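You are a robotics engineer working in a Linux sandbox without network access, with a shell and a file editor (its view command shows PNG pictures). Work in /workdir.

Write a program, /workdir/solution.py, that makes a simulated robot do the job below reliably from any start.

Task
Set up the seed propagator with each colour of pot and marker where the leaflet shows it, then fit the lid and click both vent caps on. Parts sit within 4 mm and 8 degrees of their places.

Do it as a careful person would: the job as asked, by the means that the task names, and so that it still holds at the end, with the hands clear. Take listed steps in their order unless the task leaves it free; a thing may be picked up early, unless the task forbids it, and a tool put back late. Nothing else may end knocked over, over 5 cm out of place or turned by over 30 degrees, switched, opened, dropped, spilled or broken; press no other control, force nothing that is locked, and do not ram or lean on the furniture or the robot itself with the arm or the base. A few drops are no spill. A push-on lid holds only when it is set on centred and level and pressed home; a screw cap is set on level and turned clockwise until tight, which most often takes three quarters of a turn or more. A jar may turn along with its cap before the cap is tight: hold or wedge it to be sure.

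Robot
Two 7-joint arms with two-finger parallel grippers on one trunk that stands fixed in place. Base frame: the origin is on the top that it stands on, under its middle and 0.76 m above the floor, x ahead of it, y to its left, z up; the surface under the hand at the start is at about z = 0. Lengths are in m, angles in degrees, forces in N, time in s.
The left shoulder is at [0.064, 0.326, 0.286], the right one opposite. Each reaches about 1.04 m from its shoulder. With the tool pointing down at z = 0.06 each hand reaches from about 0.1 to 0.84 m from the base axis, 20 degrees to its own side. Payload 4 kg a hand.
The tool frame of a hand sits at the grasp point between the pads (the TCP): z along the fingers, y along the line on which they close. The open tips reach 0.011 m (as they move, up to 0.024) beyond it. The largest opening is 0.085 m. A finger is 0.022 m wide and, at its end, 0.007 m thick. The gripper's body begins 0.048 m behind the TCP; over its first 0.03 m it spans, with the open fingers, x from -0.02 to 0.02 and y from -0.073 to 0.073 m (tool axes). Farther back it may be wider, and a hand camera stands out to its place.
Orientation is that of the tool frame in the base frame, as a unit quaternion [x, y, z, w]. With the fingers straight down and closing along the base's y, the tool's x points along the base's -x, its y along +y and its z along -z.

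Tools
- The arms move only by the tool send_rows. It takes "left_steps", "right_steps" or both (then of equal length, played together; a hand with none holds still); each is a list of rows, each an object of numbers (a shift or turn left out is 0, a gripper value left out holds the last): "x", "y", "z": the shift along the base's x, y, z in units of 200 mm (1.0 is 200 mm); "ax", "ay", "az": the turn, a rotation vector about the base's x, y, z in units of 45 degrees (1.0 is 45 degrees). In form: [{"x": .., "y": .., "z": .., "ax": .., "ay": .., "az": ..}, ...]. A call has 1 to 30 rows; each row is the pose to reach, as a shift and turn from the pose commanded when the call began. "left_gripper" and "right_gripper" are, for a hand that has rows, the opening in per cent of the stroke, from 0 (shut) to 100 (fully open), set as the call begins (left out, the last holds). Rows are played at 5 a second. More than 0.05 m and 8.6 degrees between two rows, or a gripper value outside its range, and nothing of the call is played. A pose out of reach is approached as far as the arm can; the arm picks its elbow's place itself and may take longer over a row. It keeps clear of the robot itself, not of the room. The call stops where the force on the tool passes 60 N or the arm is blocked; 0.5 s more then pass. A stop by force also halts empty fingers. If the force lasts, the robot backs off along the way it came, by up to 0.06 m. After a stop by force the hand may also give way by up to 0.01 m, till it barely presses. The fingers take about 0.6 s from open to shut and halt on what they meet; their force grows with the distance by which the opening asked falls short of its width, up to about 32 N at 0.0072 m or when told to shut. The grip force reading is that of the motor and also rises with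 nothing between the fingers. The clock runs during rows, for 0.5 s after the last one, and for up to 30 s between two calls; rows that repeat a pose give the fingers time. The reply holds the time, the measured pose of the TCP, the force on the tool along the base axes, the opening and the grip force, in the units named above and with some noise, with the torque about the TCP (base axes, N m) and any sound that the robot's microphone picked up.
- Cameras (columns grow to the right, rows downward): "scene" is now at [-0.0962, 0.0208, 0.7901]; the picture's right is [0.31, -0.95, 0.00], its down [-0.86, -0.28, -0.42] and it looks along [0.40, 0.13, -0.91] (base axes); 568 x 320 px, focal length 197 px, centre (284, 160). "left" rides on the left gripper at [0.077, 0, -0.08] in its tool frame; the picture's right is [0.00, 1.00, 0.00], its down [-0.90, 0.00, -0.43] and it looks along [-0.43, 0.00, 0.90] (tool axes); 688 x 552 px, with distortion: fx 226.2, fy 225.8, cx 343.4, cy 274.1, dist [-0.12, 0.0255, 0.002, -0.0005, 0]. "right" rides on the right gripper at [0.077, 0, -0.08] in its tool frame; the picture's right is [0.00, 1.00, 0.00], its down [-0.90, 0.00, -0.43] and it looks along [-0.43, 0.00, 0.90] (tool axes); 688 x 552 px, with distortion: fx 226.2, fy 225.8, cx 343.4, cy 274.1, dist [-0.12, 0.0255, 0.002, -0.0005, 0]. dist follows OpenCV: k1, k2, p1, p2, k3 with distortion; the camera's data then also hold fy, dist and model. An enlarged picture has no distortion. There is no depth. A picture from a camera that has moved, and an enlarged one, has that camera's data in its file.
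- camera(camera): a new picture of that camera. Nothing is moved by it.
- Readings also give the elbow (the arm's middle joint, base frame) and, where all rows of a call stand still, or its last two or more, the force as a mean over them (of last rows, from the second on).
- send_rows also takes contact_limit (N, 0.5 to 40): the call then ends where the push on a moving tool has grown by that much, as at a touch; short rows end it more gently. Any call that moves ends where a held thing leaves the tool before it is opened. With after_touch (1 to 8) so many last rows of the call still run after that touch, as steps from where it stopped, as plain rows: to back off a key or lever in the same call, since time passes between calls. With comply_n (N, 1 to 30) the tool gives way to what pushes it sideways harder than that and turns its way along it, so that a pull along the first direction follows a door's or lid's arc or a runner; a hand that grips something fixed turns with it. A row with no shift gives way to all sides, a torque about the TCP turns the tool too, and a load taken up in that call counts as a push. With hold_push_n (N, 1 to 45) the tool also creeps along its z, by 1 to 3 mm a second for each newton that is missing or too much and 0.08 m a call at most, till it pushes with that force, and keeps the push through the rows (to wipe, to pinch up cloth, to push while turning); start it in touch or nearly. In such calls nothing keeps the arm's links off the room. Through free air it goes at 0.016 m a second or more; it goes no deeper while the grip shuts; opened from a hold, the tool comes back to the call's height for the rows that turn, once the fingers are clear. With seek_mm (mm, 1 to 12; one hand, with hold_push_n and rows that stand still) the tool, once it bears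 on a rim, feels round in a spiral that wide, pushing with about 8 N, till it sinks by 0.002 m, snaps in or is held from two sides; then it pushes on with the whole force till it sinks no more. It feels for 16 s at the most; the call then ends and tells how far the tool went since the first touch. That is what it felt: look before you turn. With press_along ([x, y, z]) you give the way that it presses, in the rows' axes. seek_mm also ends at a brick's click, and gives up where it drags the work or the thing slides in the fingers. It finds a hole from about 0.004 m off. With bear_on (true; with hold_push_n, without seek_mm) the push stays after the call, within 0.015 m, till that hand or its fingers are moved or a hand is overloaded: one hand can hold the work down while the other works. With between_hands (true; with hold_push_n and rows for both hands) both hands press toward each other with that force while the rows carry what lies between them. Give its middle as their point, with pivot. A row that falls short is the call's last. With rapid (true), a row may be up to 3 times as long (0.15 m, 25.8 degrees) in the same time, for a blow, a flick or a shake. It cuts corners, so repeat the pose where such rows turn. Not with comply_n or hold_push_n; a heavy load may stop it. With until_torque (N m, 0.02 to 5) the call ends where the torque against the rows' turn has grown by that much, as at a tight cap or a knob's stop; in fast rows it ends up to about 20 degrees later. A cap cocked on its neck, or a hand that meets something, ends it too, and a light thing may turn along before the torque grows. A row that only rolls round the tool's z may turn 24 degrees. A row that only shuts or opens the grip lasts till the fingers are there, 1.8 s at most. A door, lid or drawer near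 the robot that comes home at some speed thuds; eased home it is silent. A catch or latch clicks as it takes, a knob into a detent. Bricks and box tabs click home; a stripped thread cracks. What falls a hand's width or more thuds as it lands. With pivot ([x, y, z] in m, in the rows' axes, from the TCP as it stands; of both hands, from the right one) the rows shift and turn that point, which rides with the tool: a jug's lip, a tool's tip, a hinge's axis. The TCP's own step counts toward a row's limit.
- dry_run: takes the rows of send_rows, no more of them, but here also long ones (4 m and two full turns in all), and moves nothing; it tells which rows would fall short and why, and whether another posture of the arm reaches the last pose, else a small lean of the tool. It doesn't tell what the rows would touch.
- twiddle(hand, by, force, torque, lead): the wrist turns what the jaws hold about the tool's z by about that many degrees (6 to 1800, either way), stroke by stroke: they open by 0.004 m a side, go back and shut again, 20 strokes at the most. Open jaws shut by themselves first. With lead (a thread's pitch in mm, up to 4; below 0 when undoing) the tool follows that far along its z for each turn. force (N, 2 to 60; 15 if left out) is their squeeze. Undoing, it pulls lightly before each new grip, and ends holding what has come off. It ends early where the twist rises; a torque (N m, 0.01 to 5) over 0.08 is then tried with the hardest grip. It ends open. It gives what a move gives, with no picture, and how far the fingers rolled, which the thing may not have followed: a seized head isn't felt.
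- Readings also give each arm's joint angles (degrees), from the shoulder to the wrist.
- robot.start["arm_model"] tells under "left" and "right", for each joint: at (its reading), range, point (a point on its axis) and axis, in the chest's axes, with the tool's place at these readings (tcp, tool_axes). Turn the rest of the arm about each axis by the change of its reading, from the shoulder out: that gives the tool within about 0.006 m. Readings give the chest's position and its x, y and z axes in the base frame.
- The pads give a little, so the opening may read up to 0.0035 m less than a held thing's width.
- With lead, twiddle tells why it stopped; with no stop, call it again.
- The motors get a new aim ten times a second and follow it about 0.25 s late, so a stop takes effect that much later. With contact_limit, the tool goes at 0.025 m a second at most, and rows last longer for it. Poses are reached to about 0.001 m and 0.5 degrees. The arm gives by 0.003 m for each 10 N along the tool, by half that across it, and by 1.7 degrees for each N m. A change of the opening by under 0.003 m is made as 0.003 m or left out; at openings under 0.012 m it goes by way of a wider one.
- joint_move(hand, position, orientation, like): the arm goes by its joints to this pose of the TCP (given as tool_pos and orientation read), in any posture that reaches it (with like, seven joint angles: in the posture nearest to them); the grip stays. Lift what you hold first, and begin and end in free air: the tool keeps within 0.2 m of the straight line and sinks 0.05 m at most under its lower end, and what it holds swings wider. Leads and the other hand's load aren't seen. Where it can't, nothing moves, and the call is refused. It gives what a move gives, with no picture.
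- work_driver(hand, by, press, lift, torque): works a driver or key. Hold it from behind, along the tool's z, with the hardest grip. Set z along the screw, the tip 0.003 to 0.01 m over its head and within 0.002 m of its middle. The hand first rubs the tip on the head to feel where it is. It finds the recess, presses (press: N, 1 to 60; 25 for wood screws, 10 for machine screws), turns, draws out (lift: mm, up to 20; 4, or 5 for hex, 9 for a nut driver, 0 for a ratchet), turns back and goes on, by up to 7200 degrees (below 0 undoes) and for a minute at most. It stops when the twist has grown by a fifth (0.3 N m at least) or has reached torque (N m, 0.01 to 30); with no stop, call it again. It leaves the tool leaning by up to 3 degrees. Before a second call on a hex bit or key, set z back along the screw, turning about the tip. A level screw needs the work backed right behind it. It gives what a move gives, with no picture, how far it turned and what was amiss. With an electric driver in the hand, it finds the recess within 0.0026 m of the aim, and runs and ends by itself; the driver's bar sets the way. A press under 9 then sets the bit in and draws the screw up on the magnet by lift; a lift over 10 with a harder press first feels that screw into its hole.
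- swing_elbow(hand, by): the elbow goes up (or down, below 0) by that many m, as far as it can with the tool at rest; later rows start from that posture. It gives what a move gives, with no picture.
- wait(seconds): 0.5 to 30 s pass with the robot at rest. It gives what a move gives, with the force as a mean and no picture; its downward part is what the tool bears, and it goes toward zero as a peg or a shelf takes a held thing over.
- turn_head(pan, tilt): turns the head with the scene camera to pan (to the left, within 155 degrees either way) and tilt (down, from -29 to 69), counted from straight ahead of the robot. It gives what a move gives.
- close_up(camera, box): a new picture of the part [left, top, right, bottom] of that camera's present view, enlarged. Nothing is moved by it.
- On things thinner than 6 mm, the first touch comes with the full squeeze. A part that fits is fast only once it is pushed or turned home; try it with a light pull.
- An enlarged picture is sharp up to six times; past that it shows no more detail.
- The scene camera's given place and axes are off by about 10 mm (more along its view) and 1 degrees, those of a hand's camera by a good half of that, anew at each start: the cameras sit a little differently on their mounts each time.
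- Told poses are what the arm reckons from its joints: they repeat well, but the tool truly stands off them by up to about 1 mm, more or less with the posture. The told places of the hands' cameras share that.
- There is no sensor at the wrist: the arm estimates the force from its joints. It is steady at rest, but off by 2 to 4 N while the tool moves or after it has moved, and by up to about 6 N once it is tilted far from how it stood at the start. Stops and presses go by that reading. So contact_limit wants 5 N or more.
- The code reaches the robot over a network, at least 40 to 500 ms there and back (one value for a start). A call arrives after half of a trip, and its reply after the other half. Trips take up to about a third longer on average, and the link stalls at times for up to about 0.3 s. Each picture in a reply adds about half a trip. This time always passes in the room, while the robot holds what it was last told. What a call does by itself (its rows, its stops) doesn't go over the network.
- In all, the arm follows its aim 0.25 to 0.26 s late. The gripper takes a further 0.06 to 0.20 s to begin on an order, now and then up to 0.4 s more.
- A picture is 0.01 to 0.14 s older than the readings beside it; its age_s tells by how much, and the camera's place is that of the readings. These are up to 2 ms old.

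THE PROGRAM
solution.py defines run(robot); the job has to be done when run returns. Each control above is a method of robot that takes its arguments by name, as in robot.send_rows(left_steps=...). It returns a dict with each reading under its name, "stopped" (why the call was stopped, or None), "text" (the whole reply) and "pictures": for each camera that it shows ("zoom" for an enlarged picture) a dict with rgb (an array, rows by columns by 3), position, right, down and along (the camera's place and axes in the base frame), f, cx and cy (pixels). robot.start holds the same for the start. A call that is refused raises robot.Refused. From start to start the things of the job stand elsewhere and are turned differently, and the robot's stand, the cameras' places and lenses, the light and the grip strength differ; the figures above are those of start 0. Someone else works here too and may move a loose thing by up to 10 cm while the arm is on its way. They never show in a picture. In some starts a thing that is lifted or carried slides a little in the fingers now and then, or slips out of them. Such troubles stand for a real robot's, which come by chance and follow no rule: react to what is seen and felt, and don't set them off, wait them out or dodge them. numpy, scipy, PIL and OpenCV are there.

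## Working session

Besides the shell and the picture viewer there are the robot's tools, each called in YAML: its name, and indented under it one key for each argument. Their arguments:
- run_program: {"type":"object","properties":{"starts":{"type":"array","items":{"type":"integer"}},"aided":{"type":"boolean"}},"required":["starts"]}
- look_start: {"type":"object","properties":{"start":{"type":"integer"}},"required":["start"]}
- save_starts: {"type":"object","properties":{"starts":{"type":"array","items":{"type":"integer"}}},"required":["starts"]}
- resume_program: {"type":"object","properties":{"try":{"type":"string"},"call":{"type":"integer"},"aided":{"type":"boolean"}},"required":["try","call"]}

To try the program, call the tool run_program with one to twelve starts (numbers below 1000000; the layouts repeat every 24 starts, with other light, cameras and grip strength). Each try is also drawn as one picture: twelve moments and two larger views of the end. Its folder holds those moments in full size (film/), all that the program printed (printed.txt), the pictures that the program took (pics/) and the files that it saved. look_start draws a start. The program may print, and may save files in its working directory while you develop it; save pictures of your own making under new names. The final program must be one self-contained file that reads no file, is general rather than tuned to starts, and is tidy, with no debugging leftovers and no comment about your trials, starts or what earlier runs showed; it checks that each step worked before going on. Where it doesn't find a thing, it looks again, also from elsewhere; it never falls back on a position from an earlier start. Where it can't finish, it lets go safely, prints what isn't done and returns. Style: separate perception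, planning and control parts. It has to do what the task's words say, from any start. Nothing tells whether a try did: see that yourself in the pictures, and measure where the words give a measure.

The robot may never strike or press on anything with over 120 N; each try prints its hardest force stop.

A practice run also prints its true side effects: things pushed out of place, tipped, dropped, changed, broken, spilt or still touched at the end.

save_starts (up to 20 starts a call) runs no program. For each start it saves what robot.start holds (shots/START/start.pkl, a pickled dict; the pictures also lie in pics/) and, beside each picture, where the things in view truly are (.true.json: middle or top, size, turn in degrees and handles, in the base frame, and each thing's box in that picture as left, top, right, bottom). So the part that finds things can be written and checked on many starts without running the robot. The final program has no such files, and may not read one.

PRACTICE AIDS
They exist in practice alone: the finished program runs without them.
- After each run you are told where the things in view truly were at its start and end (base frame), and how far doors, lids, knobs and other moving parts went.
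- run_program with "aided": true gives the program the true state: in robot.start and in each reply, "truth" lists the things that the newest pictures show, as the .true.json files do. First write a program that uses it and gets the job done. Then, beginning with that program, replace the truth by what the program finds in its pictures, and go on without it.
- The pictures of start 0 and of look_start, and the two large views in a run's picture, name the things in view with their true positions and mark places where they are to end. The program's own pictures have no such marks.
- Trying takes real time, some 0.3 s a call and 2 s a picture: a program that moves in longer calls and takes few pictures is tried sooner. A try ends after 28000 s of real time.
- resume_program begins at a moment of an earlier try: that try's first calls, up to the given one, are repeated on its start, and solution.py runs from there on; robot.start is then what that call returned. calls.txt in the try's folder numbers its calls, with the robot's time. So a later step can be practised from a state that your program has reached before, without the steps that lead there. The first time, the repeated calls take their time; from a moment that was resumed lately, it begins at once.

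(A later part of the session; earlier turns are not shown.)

run_program:
  starts: [168,169,170,171,172,173,174,175,176,178,180,181]
  aided: true

```text
start 168: the program ran to its end; ended at 1445 s after 807 calls; force stops 0; side effects: none; picture: runs/021_start168/film.png
truly, at the start (base frame, m): propagator base middle [0.284, 0.05, 0.017], turned -93.0 degrees; yellow seed pot middle [0.326, 0.499, 0.027], turned 79.0 degrees; lettuce plant marker middle [0.4, 0.284, 0.05], turned -90.0 degrees; blue seed pot middle [0.492, 0.32, 0.027], turned -71.0 degrees; kale plant marker middle [0.4, 0.408, 0.05], turned -90.0 degrees; white seed pot middle [0.167, 0.412, 0.037], turned -88.0 degrees; leek plant marker middle [0.4, 0.222, 0.05], turned -90.0 degrees; red seed pot middle [0.34, 0.297, 0.037], turned 35.0 degrees; pea plant marker middle [0.4, 0.346, 0.05], turned -90.0 degrees; propagator lid middle [0.276, -0.225, 0.074], turned -88.0 degrees; vent cap middle [0.147, 0.233, 0.018], turned -15.0 degrees; vent cap middle [0.269, 0.199, 0.018], turned 114.0 degrees; marigold drawer middle [0.603, 0.292, 0.376], slid to 0.0 (shut 0.0, open 0.1); fennel drawer middle [0.603, 0.149, 0.376], slid to 0.0 (shut 0.0, open 0.1); leaflet middle [0.555, 0.025, 0.133], turned -88.0 degrees; seed pot board middle [0.285, 0.315, 0.012], turned -90.0 degrees
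truly, at the end (base frame, m): propagator base middle [0.273, -0.211, 0.027], turned -85.0 degrees; yellow seed pot middle [0.344, -0.154, 0.06], turned 68.0 degrees; lettuce plant marker middle [0.329, 0.014, 0.002], turned 149.0 degrees; blue seed pot middle [0.35, -0.249, 0.053], turned -155.0 degrees; kale plant marker middle [0.301, -0.257, 0.066], turned 95.0 degrees; white seed pot middle [0.236, -0.163, 0.06], turned 169.0 degrees; leek plant marker middle [0.213, -0.008, 0.002], turned -39.0 degrees; red seed pot middle [0.249, -0.257, 0.059], turned -83.0 degrees; pea plant marker middle [0.193, -0.265, 0.066], turned -85.0 degrees; propagator lid middle [0.341, -0.45, 0.118], turned -1.0 degrees; vent cap middle [0.147, 0.233, 0.018], turned -15.0 degrees; vent cap middle [0.269, 0.199, 0.018], turned 114.0 degrees; marigold drawer middle [0.603, 0.292, 0.376], slid to 0.0 (shut 0.0, open 0.1); seed pot board middle [0.285, 0.315, 0.012], turned -90.0 degrees; fennel drawer middle [0.603, 0.149, 0.376], slid to 0.0 (shut 0.0, open 0.1); lid board middle [0.276, -0.226, 0.005], turned -88.0 degrees
truly, parts that move: marigold drawer slides from 0 (shut) to 100 (open) mm: 0 at the start, 0 to 0 on the way, 0 at the end; fennel drawer slides from 0 (shut) to 100 (open) mm: 0 at the start, 0 to 0 on the way, 0 at the end; cosmos drawer slides from 0 (shut) to 100 (open) mm: 0 at the start, 0 to 0 on the way, 0 at the end
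Putting off the blue marker.
Stopped: a step failed again and again.
Not done: lid, vent cap 1, vent cap 2.

start 169: the program ran to its end; ended at 1239 s after 649 calls; force stops 0; side effects: none; picture: runs/021_start169/film.png
truly, at the start (base frame, m): propagator base middle [0.238, -0.109, 0.017], turned 85.0 degrees; yellow seed pot middle [0.344, 0.277, 0.037], turned -172.0 degrees; lettuce plant marker middle [0.391, 0.141, 0.05], turned -90.0 degrees; blue seed pot middle [0.186, 0.332, 0.027], turned -156.0 degrees; kale plant marker middle [0.39, 0.265, 0.05], turned -90.0 degrees; white seed pot middle [0.142, 0.141, 0.037], turned 34.0 degrees; leek plant marker middle [0.392, 0.079, 0.05], turned -90.0 degrees; red seed pot middle [0.319, 0.172, 0.037], turned -123.0 degrees; pea plant marker middle [0.391, 0.203, 0.05], turned -90.0 degrees; propagator lid middle [0.26, -0.351, 0.074], turned 88.0 degrees; vent cap middle [0.342, 0.051, 0.018], turned 174.0 degrees; vent cap middle [0.121, 0.058, 0.016], turned 117.0 degrees; marigold drawer middle [0.603, 0.141, 0.376], slid to 0.0 (shut 0.0, open 0.1); cosmos drawer middle [0.603, 0.284, 0.376], slid to 0.0 (shut 0.0, open 0.1); sorrel drawer middle [0.603, -0.145, 0.376], slid to 0.0 (shut 0.0, open 0.1); fennel drawer middle [0.603, -0.002, 0.376], slid to 0.0 (shut 0.0, open 0.1)
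truly, at the end (base frame, m): propagator base middle [0.238, -0.109, 0.017], turned 85.0 degrees; yellow seed pot middle [0.16, -0.146, 0.043], turned 57.0 degrees; lettuce plant marker middle [0.209, -0.151, 0.056], turned -95.0 degrees; blue seed pot middle [0.169, -0.058, 0.043], turned 69.0 degrees; kale plant marker middle [0.217, -0.063, 0.056], turned -96.0 degrees; white seed pot middle [0.268, -0.156, 0.043], turned -20.0 degrees; leek plant marker middle [0.318, -0.161, 0.056], turned 85.0 degrees; red seed pot middle [0.276, -0.069, 0.043], turned -172.0 degrees; pea plant marker middle [0.324, -0.074, 0.056], turned -95.0 degrees; propagator lid middle [0.238, -0.108, 0.08], turned 85.0 degrees; vent cap middle [0.163, -0.101, 0.126], turned -148.0 degrees; vent cap middle [0.312, -0.115, 0.126], turned -69.0 degrees; lid board middle [0.284, -0.382, 0.005], turned -90.0 degrees; sorrel drawer middle [0.603, -0.145, 0.376], slid to 0.0 (shut 0.0, open 0.1); marigold drawer middle [0.603, 0.141, 0.376], slid to 0.0 (shut 0.0, open 0.1); leaflet middle [0.558, -0.15, 0.133], turned -89.0 degrees
truly, parts that move: marigold drawer slides from 0 (shut) to 100 (open) mm: 0 at the start, 0 to 0 on the way, 0 at the end; cosmos drawer slides from 0 (shut) to 100 (open) mm: 0 at the start, 0 to 0 on the way, 0 at the end; sorrel drawer slides from 0 (shut) to 100 (open) mm: 0 at the start, 0 to 0 on the way, 0 at the end; fennel drawer slides from 0 (shut) to 100 (open) mm: 0 at the start, 0 to 0 on the way, 0 at the end
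Done: pots, markers, lid and both vent caps are fitted.

start 170: the program ran to its end; ended at 1235 s after 591 calls; force stops 0; side effects: none; picture: runs/021_start170/film.png
truly, at the start (base frame, m): propagator base middle [0.302, 0.081, 0.017], turned -85.0 degrees; yellow seed pot middle [0.329, 0.488, 0.037], turned -1.0 degrees; lettuce plant marker middle [0.396, 0.36, 0.05], turned -89.0 degrees; blue seed pot middle [0.207, 0.391, 0.037], turned 12.0 degrees; kale plant marker middle [0.394, 0.484, 0.05], turned -89.0 degrees; white seed pot middle [0.173, 0.502, 0.037], turned 90.0 degrees; leek plant marker middle [0.397, 0.298, 0.05], turned -89.0 degrees; red seed pot middle [0.292, 0.404, 0.037], turned 155.0 degrees; pea plant marker middle [0.395, 0.422, 0.05], turned -89.0 degrees; propagator lid middle [0.253, -0.208, 0.074], turned 81.0 degrees; vent cap middle [0.13, 0.149, 0.008], turned 7.0 degrees; vent cap middle [0.134, 0.267, 0.015], turned -73.0 degrees; marigold drawer middle [0.603, 0.341, 0.376], slid to 0.0 (shut 0.0, open 0.1); sorrel drawer middle [0.603, 0.055, 0.376], slid to 0.0 (shut 0.0, open 0.1); fennel drawer middle [0.603, 0.198, 0.376], slid to 0.0 (shut 0.0, open 0.1); seed pot board middle [0.28, 0.389, 0.012], turned -89.0 degrees
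truly, at the end (base frame, m): propagator base middle [0.303, 0.081, 0.017], turned -85.0 degrees; yellow seed pot middle [0.373, 0.131, 0.043], turned -10.0 degrees; lettuce plant marker middle [0.323, 0.128, 0.056], turned -85.0 degrees; blue seed pot middle [0.38, 0.044, 0.043], turned 136.0 degrees; kale plant marker middle [0.334, 0.039, 0.056], turned -85.0 degrees; white seed pot middle [0.265, 0.121, 0.043], turned -42.0 degrees; leek plant marker middle [0.216, 0.117, 0.056], turned -85.0 degrees; red seed pot middle [0.273, 0.034, 0.043], turned 99.0 degrees; pea plant marker middle [0.225, 0.029, 0.056], turned -85.0 degrees; propagator lid middle [0.304, 0.081, 0.08], turned 95.0 degrees; vent cap middle [0.229, 0.074, 0.126], turned 55.0 degrees; vent cap middle [0.378, 0.088, 0.126], turned -41.0 degrees; marigold drawer middle [0.603, 0.341, 0.376], slid to 0.0 (shut 0.0, open 0.1); fennel drawer middle [0.603, 0.198, 0.376], slid to 0.0 (shut 0.0, open 0.1); yellow t-shirt middle [0.312, -0.465, 0.035], its own corners (two of the hem, then the upper outer ends) [[0.296, -0.511, 0.006], [0.3, -0.446, 0.005], [0.297, -0.379, 0.005], [0.351, -0.526, 0.005]], the middle of its top edge [0.314, -0.417, 0.036], 20% lying open; seed pot board middle [0.28, 0.389, 0.012], turned -89.0 degrees
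truly, parts that move: marigold drawer slides from 0 (shut) to 100 (open) mm: 0 at the start, 0 to 0 on the way, 0 at the end; sorrel drawer slides from 0 (shut) to 100 (open) mm: 0 at the start, 0 to 0 on the way, 0 at the end; fennel drawer slides from 0 (shut) to 100 (open) mm: 0 at the start, 0 to 0 on the way, 0 at the end; cosmos drawer slides from 0 (shut) to 100 (open) mm: 0 at the start, 0 to 0 on the way, 0 at the end
Done: pots, markers, lid and both vent caps are fitted.

start 171: the program ran to its end; ended at 1464 s after 836 calls; force stops 0; side effects: none; picture: runs/021_start171/film.png
truly, at the start (base frame, m): propagator base middle [0.293, 0.001, 0.017], turned -93.0 degrees; yellow seed pot middle [0.301, 0.438, 0.027], turned 174.0 degrees; lettuce plant marker middle [0.4, 0.234, 0.05], turned -90.0 degrees; blue seed pot middle [0.159, 0.427, 0.027], turned 153.0 degrees; kale plant marker middle [0.4, 0.358, 0.05], turned -90.0 degrees; white seed pot middle [0.415, 0.445, 0.027], turned -133.0 degrees; leek plant marker middle [0.4, 0.172, 0.05], turned -90.0 degrees; red seed pot middle [0.312, 0.238, 0.037], turned 82.0 degrees; pea plant marker middle [0.4, 0.296, 0.05], turned -90.0 degrees; propagator lid middle [0.257, -0.279, 0.074], turned 176.0 degrees; vent cap middle [0.121, 0.055, 0.008], turned 7.0 degrees; vent cap middle [0.189, 0.186, 0.018], turned -157.0 degrees; cosmos drawer middle [0.603, 0.384, 0.376], slid to 0.0 (shut 0.0, open 0.1); marigold drawer middle [0.603, 0.241, 0.376], slid to 0.0 (shut 0.0, open 0.1); sorrel drawer middle [0.603, -0.045, 0.376], slid to 0.0 (shut 0.0, open 0.1); fennel drawer middle [0.603, 0.098, 0.376], slid to 0.0 (shut 0.0, open 0.1)
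truly, at the end (base frame, m): propagator base middle [0.293, 0.001, 0.017], turned -93.0 degrees; yellow seed pot middle [0.37, 0.041, 0.043], turned 43.0 degrees; lettuce plant marker middle [0.321, 0.043, 0.056], turned -93.0 degrees; blue seed pot middle [0.365, -0.048, 0.043], turned -165.0 degrees; kale plant marker middle [0.316, -0.045, 0.056], turned -93.0 degrees; white seed pot middle [0.262, 0.047, 0.043], turned -87.0 degrees; leek plant marker middle [0.212, 0.049, 0.056], turned -93.0 degrees; red seed pot middle [0.257, -0.042, 0.043], turned 5.0 degrees; pea plant marker middle [0.208, -0.039, 0.056], turned -93.0 degrees; propagator lid middle [0.294, -0.001, 0.08], turned -93.0 degrees; vent cap middle [0.369, -0.005, 0.126], turned 115.0 degrees; vent cap middle [0.219, 0.003, 0.126], turned -125.0 degrees; cosmos drawer middle [0.603, 0.384, 0.376], slid to 0.0 (shut 0.0, open 0.1); lid board middle [0.3, -0.263, 0.005], turned -90.0 degrees; seed pot board middle [0.284, 0.265, 0.012], turned -90.0 degrees; fennel drawer middle [0.603, 0.098, 0.376], slid to 0.0 (shut 0.0, open 0.1)
truly, parts that move: cosmos drawer slides from 0 (shut) to 100 (open) mm: 0 at the start, 0 to 0 on the way, 0 at the end; marigold drawer slides from 0 (shut) to 100 (open) mm: 0 at the start, 0 to 0 on the way, 0 at the end; sorrel drawer slides from 0 (shut) to 100 (open) mm: 0 at the start, 0 to 0 on the way, 0 at the end; fennel drawer slides from 0 (shut) to 100 (open) mm: 0 at the start, 0 to 0 on the way, 0 at the end
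Putting off the yellow marker.
Done: pots, markers, lid and both vent caps are fitted.

start 172: the program ran to its end; ended at 2400 s after 1047 calls; force stops 0; side effects: none; picture: runs/021_start172/film.png
truly, at the start (base frame, m): propagator base middle [0.304, -0.005, 0.017], turned -88.0 degrees; yellow seed pot middle [0.246, 0.441, 0.027], turned -106.0 degrees; lettuce plant marker middle [0.4, 0.234, 0.05], turned -90.0 degrees; blue seed pot middle [0.487, 0.346, 0.027], turned 149.0 degrees; kale plant marker middle [0.4, 0.358, 0.05], turned -90.0 degrees; white seed pot middle [0.164, 0.338, 0.037], turned -69.0 degrees; leek plant marker middle [0.4, 0.172, 0.05], turned -90.0 degrees; red seed pot middle [0.344, 0.305, 0.037], turned 121.0 degrees; pea plant marker middle [0.4, 0.296, 0.05], turned -90.0 degrees; propagator lid middle [0.231, -0.251, 0.074], turned -177.0 degrees; vent cap middle [0.31, 0.196, 0.018], turned -54.0 degrees; vent cap middle [0.215, 0.173, 0.018], turned -90.0 degrees; marigold drawer middle [0.603, 0.241, 0.376], slid to 0.0 (shut 0.0, open 0.1); cosmos drawer middle [0.603, 0.384, 0.376], slid to 0.0 (shut 0.0, open 0.1); sorrel drawer middle [0.603, -0.045, 0.376], slid to 0.0 (shut 0.0, open 0.1); fennel drawer middle [0.603, 0.098, 0.376], slid to 0.0 (shut 0.0, open 0.1)
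truly, at the end (base frame, m): propagator base middle [0.304, -0.005, 0.017], turned -88.0 degrees; yellow seed pot middle [0.377, 0.042, 0.043], turned 164.0 degrees; lettuce plant marker middle [0.327, 0.04, 0.056], turned 92.0 degrees; blue seed pot middle [0.381, -0.046, 0.043], turned -36.0 degrees; kale plant marker middle [0.331, -0.048, 0.056], turned 93.0 degrees; white seed pot middle [0.268, 0.037, 0.043], turned -23.0 degrees; leek plant marker middle [0.221, 0.035, 0.056], turned -88.0 degrees; red seed pot middle [0.272, -0.051, 0.043], turned 62.0 degrees; pea plant marker middle [0.223, -0.052, 0.056], turned -88.0 degrees; propagator lid middle [0.212, -0.23, 0.072], turned 180.0 degrees; vent cap middle [0.309, 0.196, 0.018], turned -54.0 degrees; vent cap middle [0.214, 0.173, 0.018], turned -90.0 degrees; cosmos drawer middle [0.603, 0.384, 0.376], slid to 0.0 (shut 0.0, open 0.1); seed pot board middle [0.284, 0.265, 0.012], turned -90.0 degrees; lid board middle [0.285, -0.285, 0.005], turned -90.0 degrees; fennel drawer middle [0.603, 0.098, 0.376], slid to 0.0 (shut 0.0, open 0.1)
truly, parts that move: marigold drawer slides from 0 (shut) to 100 (open) mm: 0 at the start, 0 to 0 on the way, 0 at the end; cosmos drawer slides from 0 (shut) to 100 (open) mm: 0 at the start, 0 to 0 on the way, 0 at the end; sorrel drawer slides from 0 (shut) to 100 (open) mm: 0 at the start, 0 to 0 on the way, 0 at the end; fennel drawer slides from 0 (shut) to 100 (open) mm: 0 at the start, 0 to 0 on the way, 0 at the end
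Putting off the yellow marker.
Putting off the blue marker.
Putting off the red marker.
Putting off the yellow marker.
TIME LIMIT

start 173: the program ran to its end; ended at 2406 s after 1180 calls; force stops 0; side effects: none; picture: runs/021_start173/film.png
truly, at the start (base frame, m): propagator base middle [0.268, 0.108, 0.017], turned -88.0 degrees; yellow seed pot middle [0.296, 0.552, 0.025], turned 17.0 degrees; lettuce plant marker middle [0.4, 0.334, 0.05], turned -90.0 degrees; blue seed pot middle [0.455, 0.365, 0.032], turned 89.0 degrees; kale plant marker middle [0.4, 0.458, 0.05], turned -90.0 degrees; white seed pot middle [0.164, 0.487, 0.037], turned -163.0 degrees; leek plant marker middle [0.4, 0.272, 0.05], turned -90.0 degrees; red seed pot middle [0.334, 0.366, 0.037], turned -83.0 degrees; pea plant marker middle [0.4, 0.396, 0.05], turned -90.0 degrees; propagator lid middle [0.266, -0.169, 0.074], turned -88.0 degrees; vent cap middle [0.337, 0.286, 0.018], turned -162.0 degrees; vent cap middle [0.186, 0.281, 0.018], turned -74.0 degrees; marigold drawer middle [0.603, 0.341, 0.376], slid to 0.0 (shut 0.0, open 0.1); sorrel drawer middle [0.603, 0.055, 0.376], slid to 0.0 (shut 0.0, open 0.1); fennel drawer middle [0.603, 0.198, 0.376], slid to 0.0 (shut 0.0, open 0.1); leaflet middle [0.555, 0.062, 0.133], turned -88.0 degrees
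truly, at the end (base frame, m): propagator base middle [0.271, 0.111, 0.017], turned -87.0 degrees; yellow seed pot middle [0.343, 0.159, 0.043], turned 124.0 degrees; lettuce plant marker middle [0.295, 0.156, 0.056], turned -87.0 degrees; blue seed pot middle [0.348, 0.071, 0.043], turned -22.0 degrees; kale plant marker middle [0.311, 0.074, 0.018], turned 8.0 degrees; white seed pot middle [0.236, 0.153, 0.043], turned 139.0 degrees; leek plant marker middle [0.187, 0.15, 0.056], turned 93.0 degrees; red seed pot middle [0.24, 0.065, 0.043], turned -114.0 degrees; pea plant marker middle [0.193, 0.063, 0.056], turned 93.0 degrees; propagator lid middle [0.266, -0.169, 0.074], turned -88.0 degrees; vent cap middle [0.337, 0.286, 0.018], turned -162.0 degrees; vent cap middle [0.186, 0.281, 0.018], turned -74.0 degrees; yellow t-shirt middle [0.312, -0.465, 0.035], its own corners (two of the hem, then the upper outer ends) [[0.296, -0.511, 0.006], [0.3, -0.446, 0.005], [0.297, -0.379, 0.005], [0.351, -0.526, 0.005]], the middle of its top edge [0.314, -0.417, 0.036], 20% lying open; ironing tub middle [0.3, -0.465, 0.035], turned -90.0 degrees; seed pot board middle [0.285, 0.365, 0.012], turned -90.0 degrees; leaflet middle [0.556, 0.062, 0.133], turned -88.0 degrees
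truly, parts that move: marigold drawer slides from 0 (shut) to 100 (open) mm: 0 at the start, 0 to 0 on the way, 0 at the end; sorrel drawer slides from 0 (shut) to 100 (open) mm: 0 at the start, 0 to 0 on the way, 0 at the end; fennel drawer slides from 0 (shut) to 100 (open) mm: 0 at the start, 0 to 0 on the way, 0 at the end; cosmos drawer slides from 0 (shut) to 100 (open) mm: 0 at the start, 0 to 0 on the way, 0 at the end
Putting off the red pot.
Putting off the blue marker.
TIME LIMIT

start 174: the program ran to its end; ended at 2402 s after 1224 calls; force stops 0; side effects: none; picture: runs/021_start174/film.png
truly, at the start (base frame, m): propagator base middle [0.32, -0.111, 0.017], turned -88.0 degrees; yellow seed pot middle [0.274, 0.35, 0.027], turned -121.0 degrees; lettuce plant marker middle [0.4, 0.134, 0.05], turned -90.0 degrees; blue seed pot middle [0.171, 0.334, 0.027], turned -119.0 degrees; kale plant marker middle [0.4, 0.258, 0.05], turned -90.0 degrees; white seed pot middle [0.17, 0.12, 0.037], turned 5.0 degrees; leek plant marker middle [0.4, 0.072, 0.05], turned -90.0 degrees; red seed pot middle [0.293, 0.118, 0.037], turned 26.0 degrees; pea plant marker middle [0.4, 0.196, 0.05], turned -90.0 degrees; propagator lid middle [0.295, -0.38, 0.074], turned -88.0 degrees; vent cap middle [0.127, -0.055, 0.008], turned -63.0 degrees; vent cap middle [0.196, 0.039, 0.018], turned 75.0 degrees; sorrel drawer middle [0.603, -0.144, 0.376], slid to 0.0 (shut 0.0, open 0.1); marigold drawer middle [0.603, 0.142, 0.376], slid to 0.0 (shut 0.0, open 0.1); fennel drawer middle [0.603, -0.001, 0.376], slid to 0.0 (shut 0.0, open 0.1); seed pot board middle [0.285, 0.165, 0.012], turned -90.0 degrees
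truly, at the end (base frame, m): propagator base middle [0.321, -0.111, 0.017], turned -88.0 degrees; yellow seed pot middle [0.393, -0.064, 0.043], turned 151.0 degrees; lettuce plant marker middle [0.344, -0.066, 0.056], turned -88.0 degrees; blue seed pot middle [0.396, -0.153, 0.043], turned 93.0 degrees; kale plant marker middle [0.347, -0.154, 0.056], turned -88.0 degrees; white seed pot middle [0.285, -0.069, 0.043], turned 26.0 degrees; leek plant marker middle [0.236, -0.07, 0.056], turned -87.0 degrees; red seed pot middle [0.288, -0.156, 0.043], turned 128.0 degrees; pea plant marker middle [0.242, -0.158, 0.056], turned 92.0 degrees; propagator lid middle [0.32, -0.11, 0.08], turned -88.0 degrees; vent cap middle [0.119, -0.049, 0.008], turned -73.0 degrees; vent cap middle [0.196, 0.039, 0.018], turned 75.0 degrees; lid board middle [0.295, -0.38, 0.005], turned -88.0 degrees; seed pot board middle [0.285, 0.165, 0.012], turned -90.0 degrees; leaflet middle [0.564, -0.12, 0.133], turned -91.0 degrees; yellow t-shirt middle [0.312, -0.665, 0.035], its own corners (two of the hem, then the upper outer ends) [[0.296, -0.711, 0.006], [0.3, -0.646, 0.005], [0.297, -0.579, 0.005], [0.352, -0.725, 0.005]], the middle of its top edge [0.315, -0.617, 0.036], 20% lying open
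truly, parts that move: sorrel drawer slides from 0 (shut) to 100 (open) mm: 0 at the start, 0 to 0 on the way, 0 at the end; marigold drawer slides from 0 (shut) to 100 (open) mm: 0 at the start, 0 to 0 on the way, 0 at the end; fennel drawer slides from 0 (shut) to 100 (open) mm: 0 at the start, 0 to 0 on the way, 0 at the end; cosmos drawer slides from 0 (shut) to 100 (open) mm: 0 at the start, 0 to 0 on the way, 0 at the end
TIME LIMIT

start 175: the program ran to its end; ended at 1162 s after 617 calls; force stops 0; side effects: none; picture: runs/021_start175/film.png
truly, at the start (base frame, m): propagator base middle [0.3, -0.004, 0.017], turned -87.0 degrees; yellow seed pot middle [0.342, 0.437, 0.027], turned 83.0 degrees; lettuce plant marker middle [0.4, 0.234, 0.05], turned -90.0 degrees; blue seed pot middle [0.206, 0.342, 0.037], turned 3.0 degrees; kale plant marker middle [0.4, 0.358, 0.05], turned -90.0 degrees; white seed pot middle [0.116, 0.221, 0.032], turned 140.0 degrees; leek plant marker middle [0.4, 0.172, 0.05], turned -90.0 degrees; red seed pot middle [0.289, 0.28, 0.037], turned -143.0 degrees; pea plant marker middle [0.4, 0.296, 0.05], turned -90.0 degrees; propagator lid middle [0.287, -0.277, 0.074], turned -90.0 degrees; vent cap middle [0.29, 0.153, 0.018], turned 58.0 degrees; vent cap middle [0.123, 0.091, 0.008], turned 5.0 degrees; sorrel drawer middle [0.603, -0.045, 0.376], slid to 0.0 (shut 0.0, open 0.1); marigold drawer middle [0.603, 0.241, 0.376], slid to 0.0 (shut 0.0, open 0.1); leaflet middle [0.551, -0.01, 0.133], turned -90.0 degrees; fennel drawer middle [0.603, 0.099, 0.376], slid to 0.0 (shut 0.0, open 0.1)
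truly, at the end (base frame, m): propagator base middle [0.3, -0.003, 0.017], turned -87.0 degrees; yellow seed pot middle [0.371, 0.044, 0.043], turned 68.0 degrees; lettuce plant marker middle [0.323, 0.041, 0.056], turned -87.0 degrees; blue seed pot middle [0.376, -0.042, 0.043], turned -154.0 degrees; kale plant marker middle [0.327, -0.046, 0.056], turned -86.0 degrees; white seed pot middle [0.264, 0.039, 0.043], turned -43.0 degrees; leek plant marker middle [0.214, 0.035, 0.056], turned -87.0 degrees; red seed pot middle [0.269, -0.05, 0.043], turned -103.0 degrees; pea plant marker middle [0.22, -0.052, 0.056], turned -87.0 degrees; propagator lid middle [0.3, -0.003, 0.08], turned -87.0 degrees; vent cap middle [0.225, -0.007, 0.126], turned -15.0 degrees; vent cap middle [0.375, 0.002, 0.126], turned -11.0 degrees; marigold drawer middle [0.603, 0.241, 0.376], slid to 0.0 (shut 0.0, open 0.1); lid board middle [0.287, -0.277, 0.005], turned -90.0 degrees; seed pot board middle [0.285, 0.265, 0.012], turned -90.0 degrees; fennel drawer middle [0.603, 0.099, 0.376], slid to 0.0 (shut 0.0, open 0.1)
truly, parts that move: sorrel drawer slides from 0 (shut) to 100 (open) mm: 0 at the start, 0 to 0 on the way, 0 at the end; marigold drawer slides from 0 (shut) to 100 (open) mm: 0 at the start, 0 to 0 on the way, 0 at the end; fennel drawer slides from 0 (shut) to 100 (open) mm: 0 at the start, 0 to 0 on the way, 0 at the end; cosmos drawer slides from 0 (shut) to 100 (open) mm: 0 at the start, 0 to 0 on the way, 0 at the end
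Done: pots, markers, lid and both vent caps are fitted.

start 176: the program ran to its end; ended at 1314 s after 672 calls; force stops 0; side effects: none; picture: runs/021_start176/film.png
truly, at the start (base frame, m): propagator base middle [0.318, -0.064, 0.017], turned -84.0 degrees; yellow seed pot middle [0.319, 0.411, 0.026], turned 163.0 degrees; lettuce plant marker middle [0.4, 0.198, 0.05], turned -85.0 degrees; blue seed pot middle [0.114, 0.203, 0.032], turned 113.0 degrees; kale plant marker middle [0.39, 0.322, 0.05], turned -85.0 degrees; white seed pot middle [0.158, 0.365, 0.027], turned -31.0 degrees; leek plant marker middle [0.405, 0.137, 0.05], turned -85.0 degrees; red seed pot middle [0.314, 0.212, 0.037], turned -85.0 degrees; pea plant marker middle [0.395, 0.26, 0.05], turned -85.0 degrees; propagator lid middle [0.257, -0.299, 0.074], turned 89.0 degrees; vent cap middle [0.187, 0.096, 0.018], turned 13.0 degrees; vent cap middle [0.242, 0.134, 0.018], turned 24.0 degrees; sorrel drawer middle [0.603, -0.095, 0.376], slid to 0.0 (shut 0.0, open 0.1); leaflet middle [0.565, -0.06, 0.133], turned -90.0 degrees; seed pot board middle [0.283, 0.22, 0.012], turned -85.0 degrees; lid board middle [0.301, -0.326, 0.005], turned -90.0 degrees
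truly, at the end (base frame, m): propagator base middle [0.319, -0.063, 0.017], turned -84.0 degrees; yellow seed pot middle [0.387, -0.011, 0.043], turned -138.0 degrees; lettuce plant marker middle [0.339, -0.018, 0.056], turned -84.0 degrees; blue seed pot middle [0.397, -0.1, 0.043], turned -90.0 degrees; kale plant marker middle [0.349, -0.105, 0.056], turned -84.0 degrees; white seed pot middle [0.28, -0.023, 0.043], turned 51.0 degrees; leek plant marker middle [0.231, -0.028, 0.056], turned 96.0 degrees; red seed pot middle [0.289, -0.111, 0.043], turned -158.0 degrees; pea plant marker middle [0.241, -0.116, 0.056], turned -84.0 degrees; propagator lid middle [0.319, -0.062, 0.08], turned 96.0 degrees; vent cap middle [0.393, -0.054, 0.126], turned 4.0 degrees; vent cap middle [0.244, -0.07, 0.126], turned -25.0 degrees; lid board middle [0.301, -0.326, 0.005], turned -90.0 degrees; seed pot board middle [0.283, 0.22, 0.012], turned -85.0 degrees; sorrel drawer middle [0.603, -0.095, 0.376], slid to 0.0 (shut 0.0, open 0.1); yellow t-shirt middle [0.312, -0.615, 0.035], its own corners (two of the hem, then the upper outer ends) [[0.296, -0.661, 0.006], [0.3, -0.596, 0.005], [0.297, -0.529, 0.005], [0.351, -0.676, 0.005]], the middle of its top edge [0.314, -0.567, 0.036], 20% lying open
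truly, parts that move: sorrel drawer slides from 0 (shut) to 100 (open) mm: 0 at the start, 0 to 0 on the way, 0 at the end; cosmos drawer slides from 0 (shut) to 100 (open) mm: 0 at the start, 0 to 0 on the way, 0 at the end; marigold drawer slides from 0 (shut) to 100 (open) mm: 0 at the start, 0 to 0 on the way, 0 at the end; fennel drawer slides from 0 (shut) to 100 (open) mm: 0 at the start, 0 to 0 on the way, 0 at the end
Done: pots, markers, lid and both vent caps are fitted.

start 178: the program ran to its end; ended at 1192 s after 595 calls; force stops 0; side effects: none; picture: runs/021_start178/film.png
truly, at the start (base frame, m): propagator base middle [0.291, -0.008, 0.017], turned -94.0 degrees; yellow seed pot middle [0.241, 0.422, 0.027], turned -74.0 degrees; lettuce plant marker middle [0.4, 0.234, 0.05], turned -90.0 degrees; blue seed pot middle [0.483, 0.37, 0.027], turned 106.0 degrees; kale plant marker middle [0.4, 0.358, 0.05], turned -90.0 degrees; white seed pot middle [0.487, 0.254, 0.027], turned -22.0 degrees; leek plant marker middle [0.4, 0.172, 0.05], turned -90.0 degrees; red seed pot middle [0.322, 0.271, 0.037], turned -173.0 degrees; pea plant marker middle [0.4, 0.296, 0.05], turned -90.0 degrees; propagator lid middle [0.3, -0.278, 0.074], turned -11.0 degrees; vent cap middle [0.117, 0.058, 0.008], turned -35.0 degrees; vent cap middle [0.256, 0.191, 0.018], turned -66.0 degrees; sorrel drawer middle [0.603, -0.045, 0.376], slid to 0.0 (shut 0.0, open 0.1); cosmos drawer middle [0.603, 0.384, 0.376], slid to 0.0 (shut 0.0, open 0.1); marigold drawer middle [0.603, 0.241, 0.376], slid to 0.0 (shut 0.0, open 0.1); fennel drawer middle [0.603, 0.098, 0.376], slid to 0.0 (shut 0.0, open 0.1)
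truly, at the end (base frame, m): propagator base middle [0.292, -0.007, 0.017], turned -94.0 degrees; yellow seed pot middle [0.369, 0.032, 0.043], turned 31.0 degrees; lettuce plant marker middle [0.263, 0.34, 0.012], turned -134.0 degrees; blue seed pot middle [0.363, -0.056, 0.043], turned -3.0 degrees; kale plant marker middle [0.314, -0.052, 0.056], turned 86.0 degrees; white seed pot middle [0.261, 0.039, 0.043], turned -156.0 degrees; leek plant marker middle [0.212, 0.042, 0.056], turned -94.0 degrees; red seed pot middle [0.255, -0.049, 0.043], turned 93.0 degrees; pea plant marker middle [0.207, -0.046, 0.056], turned -94.0 degrees; propagator lid middle [0.3, -0.278, 0.074], turned -11.0 degrees; vent cap middle [0.117, 0.058, 0.008], turned -35.0 degrees; vent cap middle [0.256, 0.191, 0.018], turned -65.0 degrees; lid board middle [0.28, -0.279, 0.005], turned -87.0 degrees; seed pot board middle [0.285, 0.265, 0.012], turned -90.0 degrees; yellow t-shirt middle [0.312, -0.565, 0.035], its own corners (two of the hem, then the upper outer ends) [[0.296, -0.611, 0.006], [0.3, -0.546, 0.005], [0.297, -0.479, 0.005], [0.351, -0.626, 0.005]], the middle of its top edge [0.314, -0.517, 0.036], 20% lying open; ironing tub middle [0.3, -0.565, 0.035], turned -90.0 degrees
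truly, parts that move: sorrel drawer slides from 0 (shut) to 100 (open) mm: 0 at the start, 0 to 0 on the way, 0 at the end; cosmos drawer slides from 0 (shut) to 100 (open) mm: 0 at the start, 0 to 0 on the way, 0 at the end; marigold drawer slides from 0 (shut) to 100 (open) mm: 0 at the start, 0 to 0 on the way, 0 at the end; fennel drawer slides from 0 (shut) to 100 (open) mm: 0 at the start, 0 to 0 on the way, 0 at the end
Putting off the yellow marker.
Putting off the yellow marker.
Putting off the yellow marker.
Stopped: not all parts could be fitted.
Not done: yellow marker, lid, vent cap 1, vent cap 2.

start 180: the program ran to its end; ended at 900 s after 524 calls; force stops 0; side effects: none; picture: runs/021_start180/film.png
truly, at the start (base frame, m): propagator base middle [0.254, -0.095, 0.017], turned -89.0 degrees; yellow seed pot middle [0.255, 0.279, 0.037], turned -118.0 degrees; lettuce plant marker middle [0.411, 0.127, 0.05], turned -91.0 degrees; blue seed pot middle [0.15, 0.239, 0.037], turned -113.0 degrees; kale plant marker middle [0.413, 0.251, 0.05], turned -91.0 degrees; white seed pot middle [0.125, 0.108, 0.032], turned -113.0 degrees; leek plant marker middle [0.409, 0.065, 0.05], turned -91.0 degrees; red seed pot middle [0.326, 0.15, 0.037], turned -91.0 degrees; pea plant marker middle [0.412, 0.189, 0.05], turned -91.0 degrees; propagator lid middle [0.261, -0.411, 0.074], turned -86.0 degrees; vent cap middle [0.279, 0.072, 0.018], turned 7.0 degrees; vent cap middle [0.229, -0.249, 0.015], turned 107.0 degrees; marigold drawer middle [0.603, 0.141, 0.376], slid to 0.0 (shut 0.0, open 0.1); fennel drawer middle [0.603, -0.002, 0.376], slid to 0.0 (shut 0.0, open 0.1); cosmos drawer middle [0.603, 0.284, 0.376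], slid to 0.0 (shut 0.0, open 0.1); sorrel drawer middle [0.603, -0.145, 0.376], slid to 0.0 (shut 0.0, open 0.1)
truly, at the end (base frame, m): propagator base middle [0.254, -0.095, 0.017], turned -89.0 degrees; yellow seed pot middle [0.327, -0.05, 0.043], turned -102.0 degrees; lettuce plant marker middle [0.278, -0.051, 0.056], turned -89.0 degrees; blue seed pot middle [0.329, -0.138, 0.043], turned -165.0 degrees; kale plant marker middle [0.28, -0.139, 0.056], turned -89.0 degrees; white seed pot middle [0.219, -0.053, 0.043], turned -140.0 degrees; leek plant marker middle [0.17, -0.053, 0.056], turned -89.0 degrees; red seed pot middle [0.221, -0.141, 0.043], turned -117.0 degrees; pea plant marker middle [0.172, -0.142, 0.056], turned -89.0 degrees; propagator lid middle [0.255, -0.097, 0.08], turned -89.0 degrees; vent cap middle [0.18, -0.098, 0.126], turned 18.0 degrees; vent cap middle [0.33, -0.095, 0.126], turned 72.0 degrees; cosmos drawer middle [0.603, 0.284, 0.376], slid to 0.0 (shut 0.0, open 0.1); lid board middle [0.283, -0.385, 0.005], turned -86.0 degrees; sorrel drawer middle [0.603, -0.145, 0.376], slid to 0.0 (shut 0.0, open 0.1); marigold drawer middle [0.603, 0.141, 0.376], slid to 0.0 (shut 0.0, open 0.1)
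truly, parts that move: marigold drawer slides from 0 (shut) to 100 (open) mm: 0 at the start, 0 to 0 on the way, 0 at the end; fennel drawer slides from 0 (shut) to 100 (open) mm: 0 at the start, 0 to 0 on the way, 0 at the end; cosmos drawer slides from 0 (shut) to 100 (open) mm: 0 at the start, 0 to 0 on the way, 0 at the end; sorrel drawer slides from 0 (shut) to 100 (open) mm: 0 at the start, 0 to 0 on the way, 0 at the end
Done: pots, markers, lid and both vent caps are fitted.

start 181: the program ran to its end; ended at 2401 s after 1162 calls; force stops 0; side effects: seed vent is still touched; picture: runs/021_start181/film.png
truly, at the start (base frame, m): propagator base middle [0.295, -0.01, 0.017], turned -90.0 degrees; yellow seed pot middle [0.336, 0.391, 0.037], turned 156.0 degrees; lettuce plant marker middle [0.4, 0.234, 0.05], turned -90.0 degrees; blue seed pot middle [0.185, 0.298, 0.037], turned -138.0 degrees; kale plant marker middle [0.4, 0.358, 0.05], turned -90.0 degrees; white seed pot middle [0.138, 0.451, 0.025], turned -146.0 degrees; leek plant marker middle [0.4, 0.172, 0.05], turned -90.0 degrees; red seed pot middle [0.333, 0.303, 0.037], turned -68.0 degrees; pea plant marker middle [0.4, 0.296, 0.05], turned -90.0 degrees; propagator lid middle [0.259, -0.271, 0.074], turned -11.0 degrees; vent cap middle [0.196, 0.129, 0.016], turned -101.0 degrees; vent cap middle [0.128, 0.192, 0.016], turned 74.0 degrees; fennel drawer middle [0.603, 0.099, 0.376], slid to 0.0 (shut 0.0, open 0.1); sorrel drawer middle [0.603, -0.045, 0.376], slid to 0.0 (shut 0.0, open 0.1); cosmos drawer middle [0.603, 0.385, 0.376], slid to 0.0 (shut 0.0, open 0.1); leaflet middle [0.565, -0.01, 0.133], turned -90.0 degrees
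truly, at the end (base frame, m): propagator base middle [0.295, -0.01, 0.017], turned -90.0 degrees; yellow seed pot middle [0.37, 0.034, 0.043], turned 45.0 degrees; lettuce plant marker middle [0.32, 0.034, 0.056], turned -90.0 degrees; blue seed pot middle [0.37, -0.054, 0.043], turned -7.0 degrees; kale plant marker middle [0.32, -0.054, 0.056], turned -90.0 degrees; white seed pot middle [0.261, 0.034, 0.043], turned 61.0 degrees; leek plant marker middle [0.212, 0.034, 0.056], turned 89.0 degrees; red seed pot middle [0.261, -0.054, 0.043], turned -62.0 degrees; pea plant marker middle [0.212, -0.054, 0.056], turned -90.0 degrees; propagator lid middle [0.295, -0.009, 0.08], turned 90.0 degrees; vent cap middle [0.37, -0.009, 0.126], turned -90.0 degrees; vent cap middle [0.359, -0.327, 0.279], turned -141.0 degrees; sorrel drawer middle [0.603, -0.045, 0.376], slid to 0.0 (shut 0.0, open 0.1); leaflet middle [0.565, -0.01, 0.133], turned -90.0 degrees; lid board middle [0.299, -0.29, 0.005], turned -89.0 degrees; fennel drawer middle [0.603, 0.099, 0.376], slid to 0.0 (shut 0.0, open 0.1)
truly, parts that move: fennel drawer slides from 0 (shut) to 100 (open) mm: 0 at the start, 0 to 0 on the way, 0 at the end; sorrel drawer slides from 0 (shut) to 100 (open) mm: 0 at the start, 0 to 0 on the way, 0 at the end; cosmos drawer slides from 0 (shut) to 100 (open) mm: 0 at the start, 0 to 0 on the way, 0 at the end; marigold drawer slides from 0 (shut) to 100 (open) mm: 0 at the start, 0 to 0 on the way, 0 at the end
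Putting off the vent cap 2.
TIME LIMIT
```

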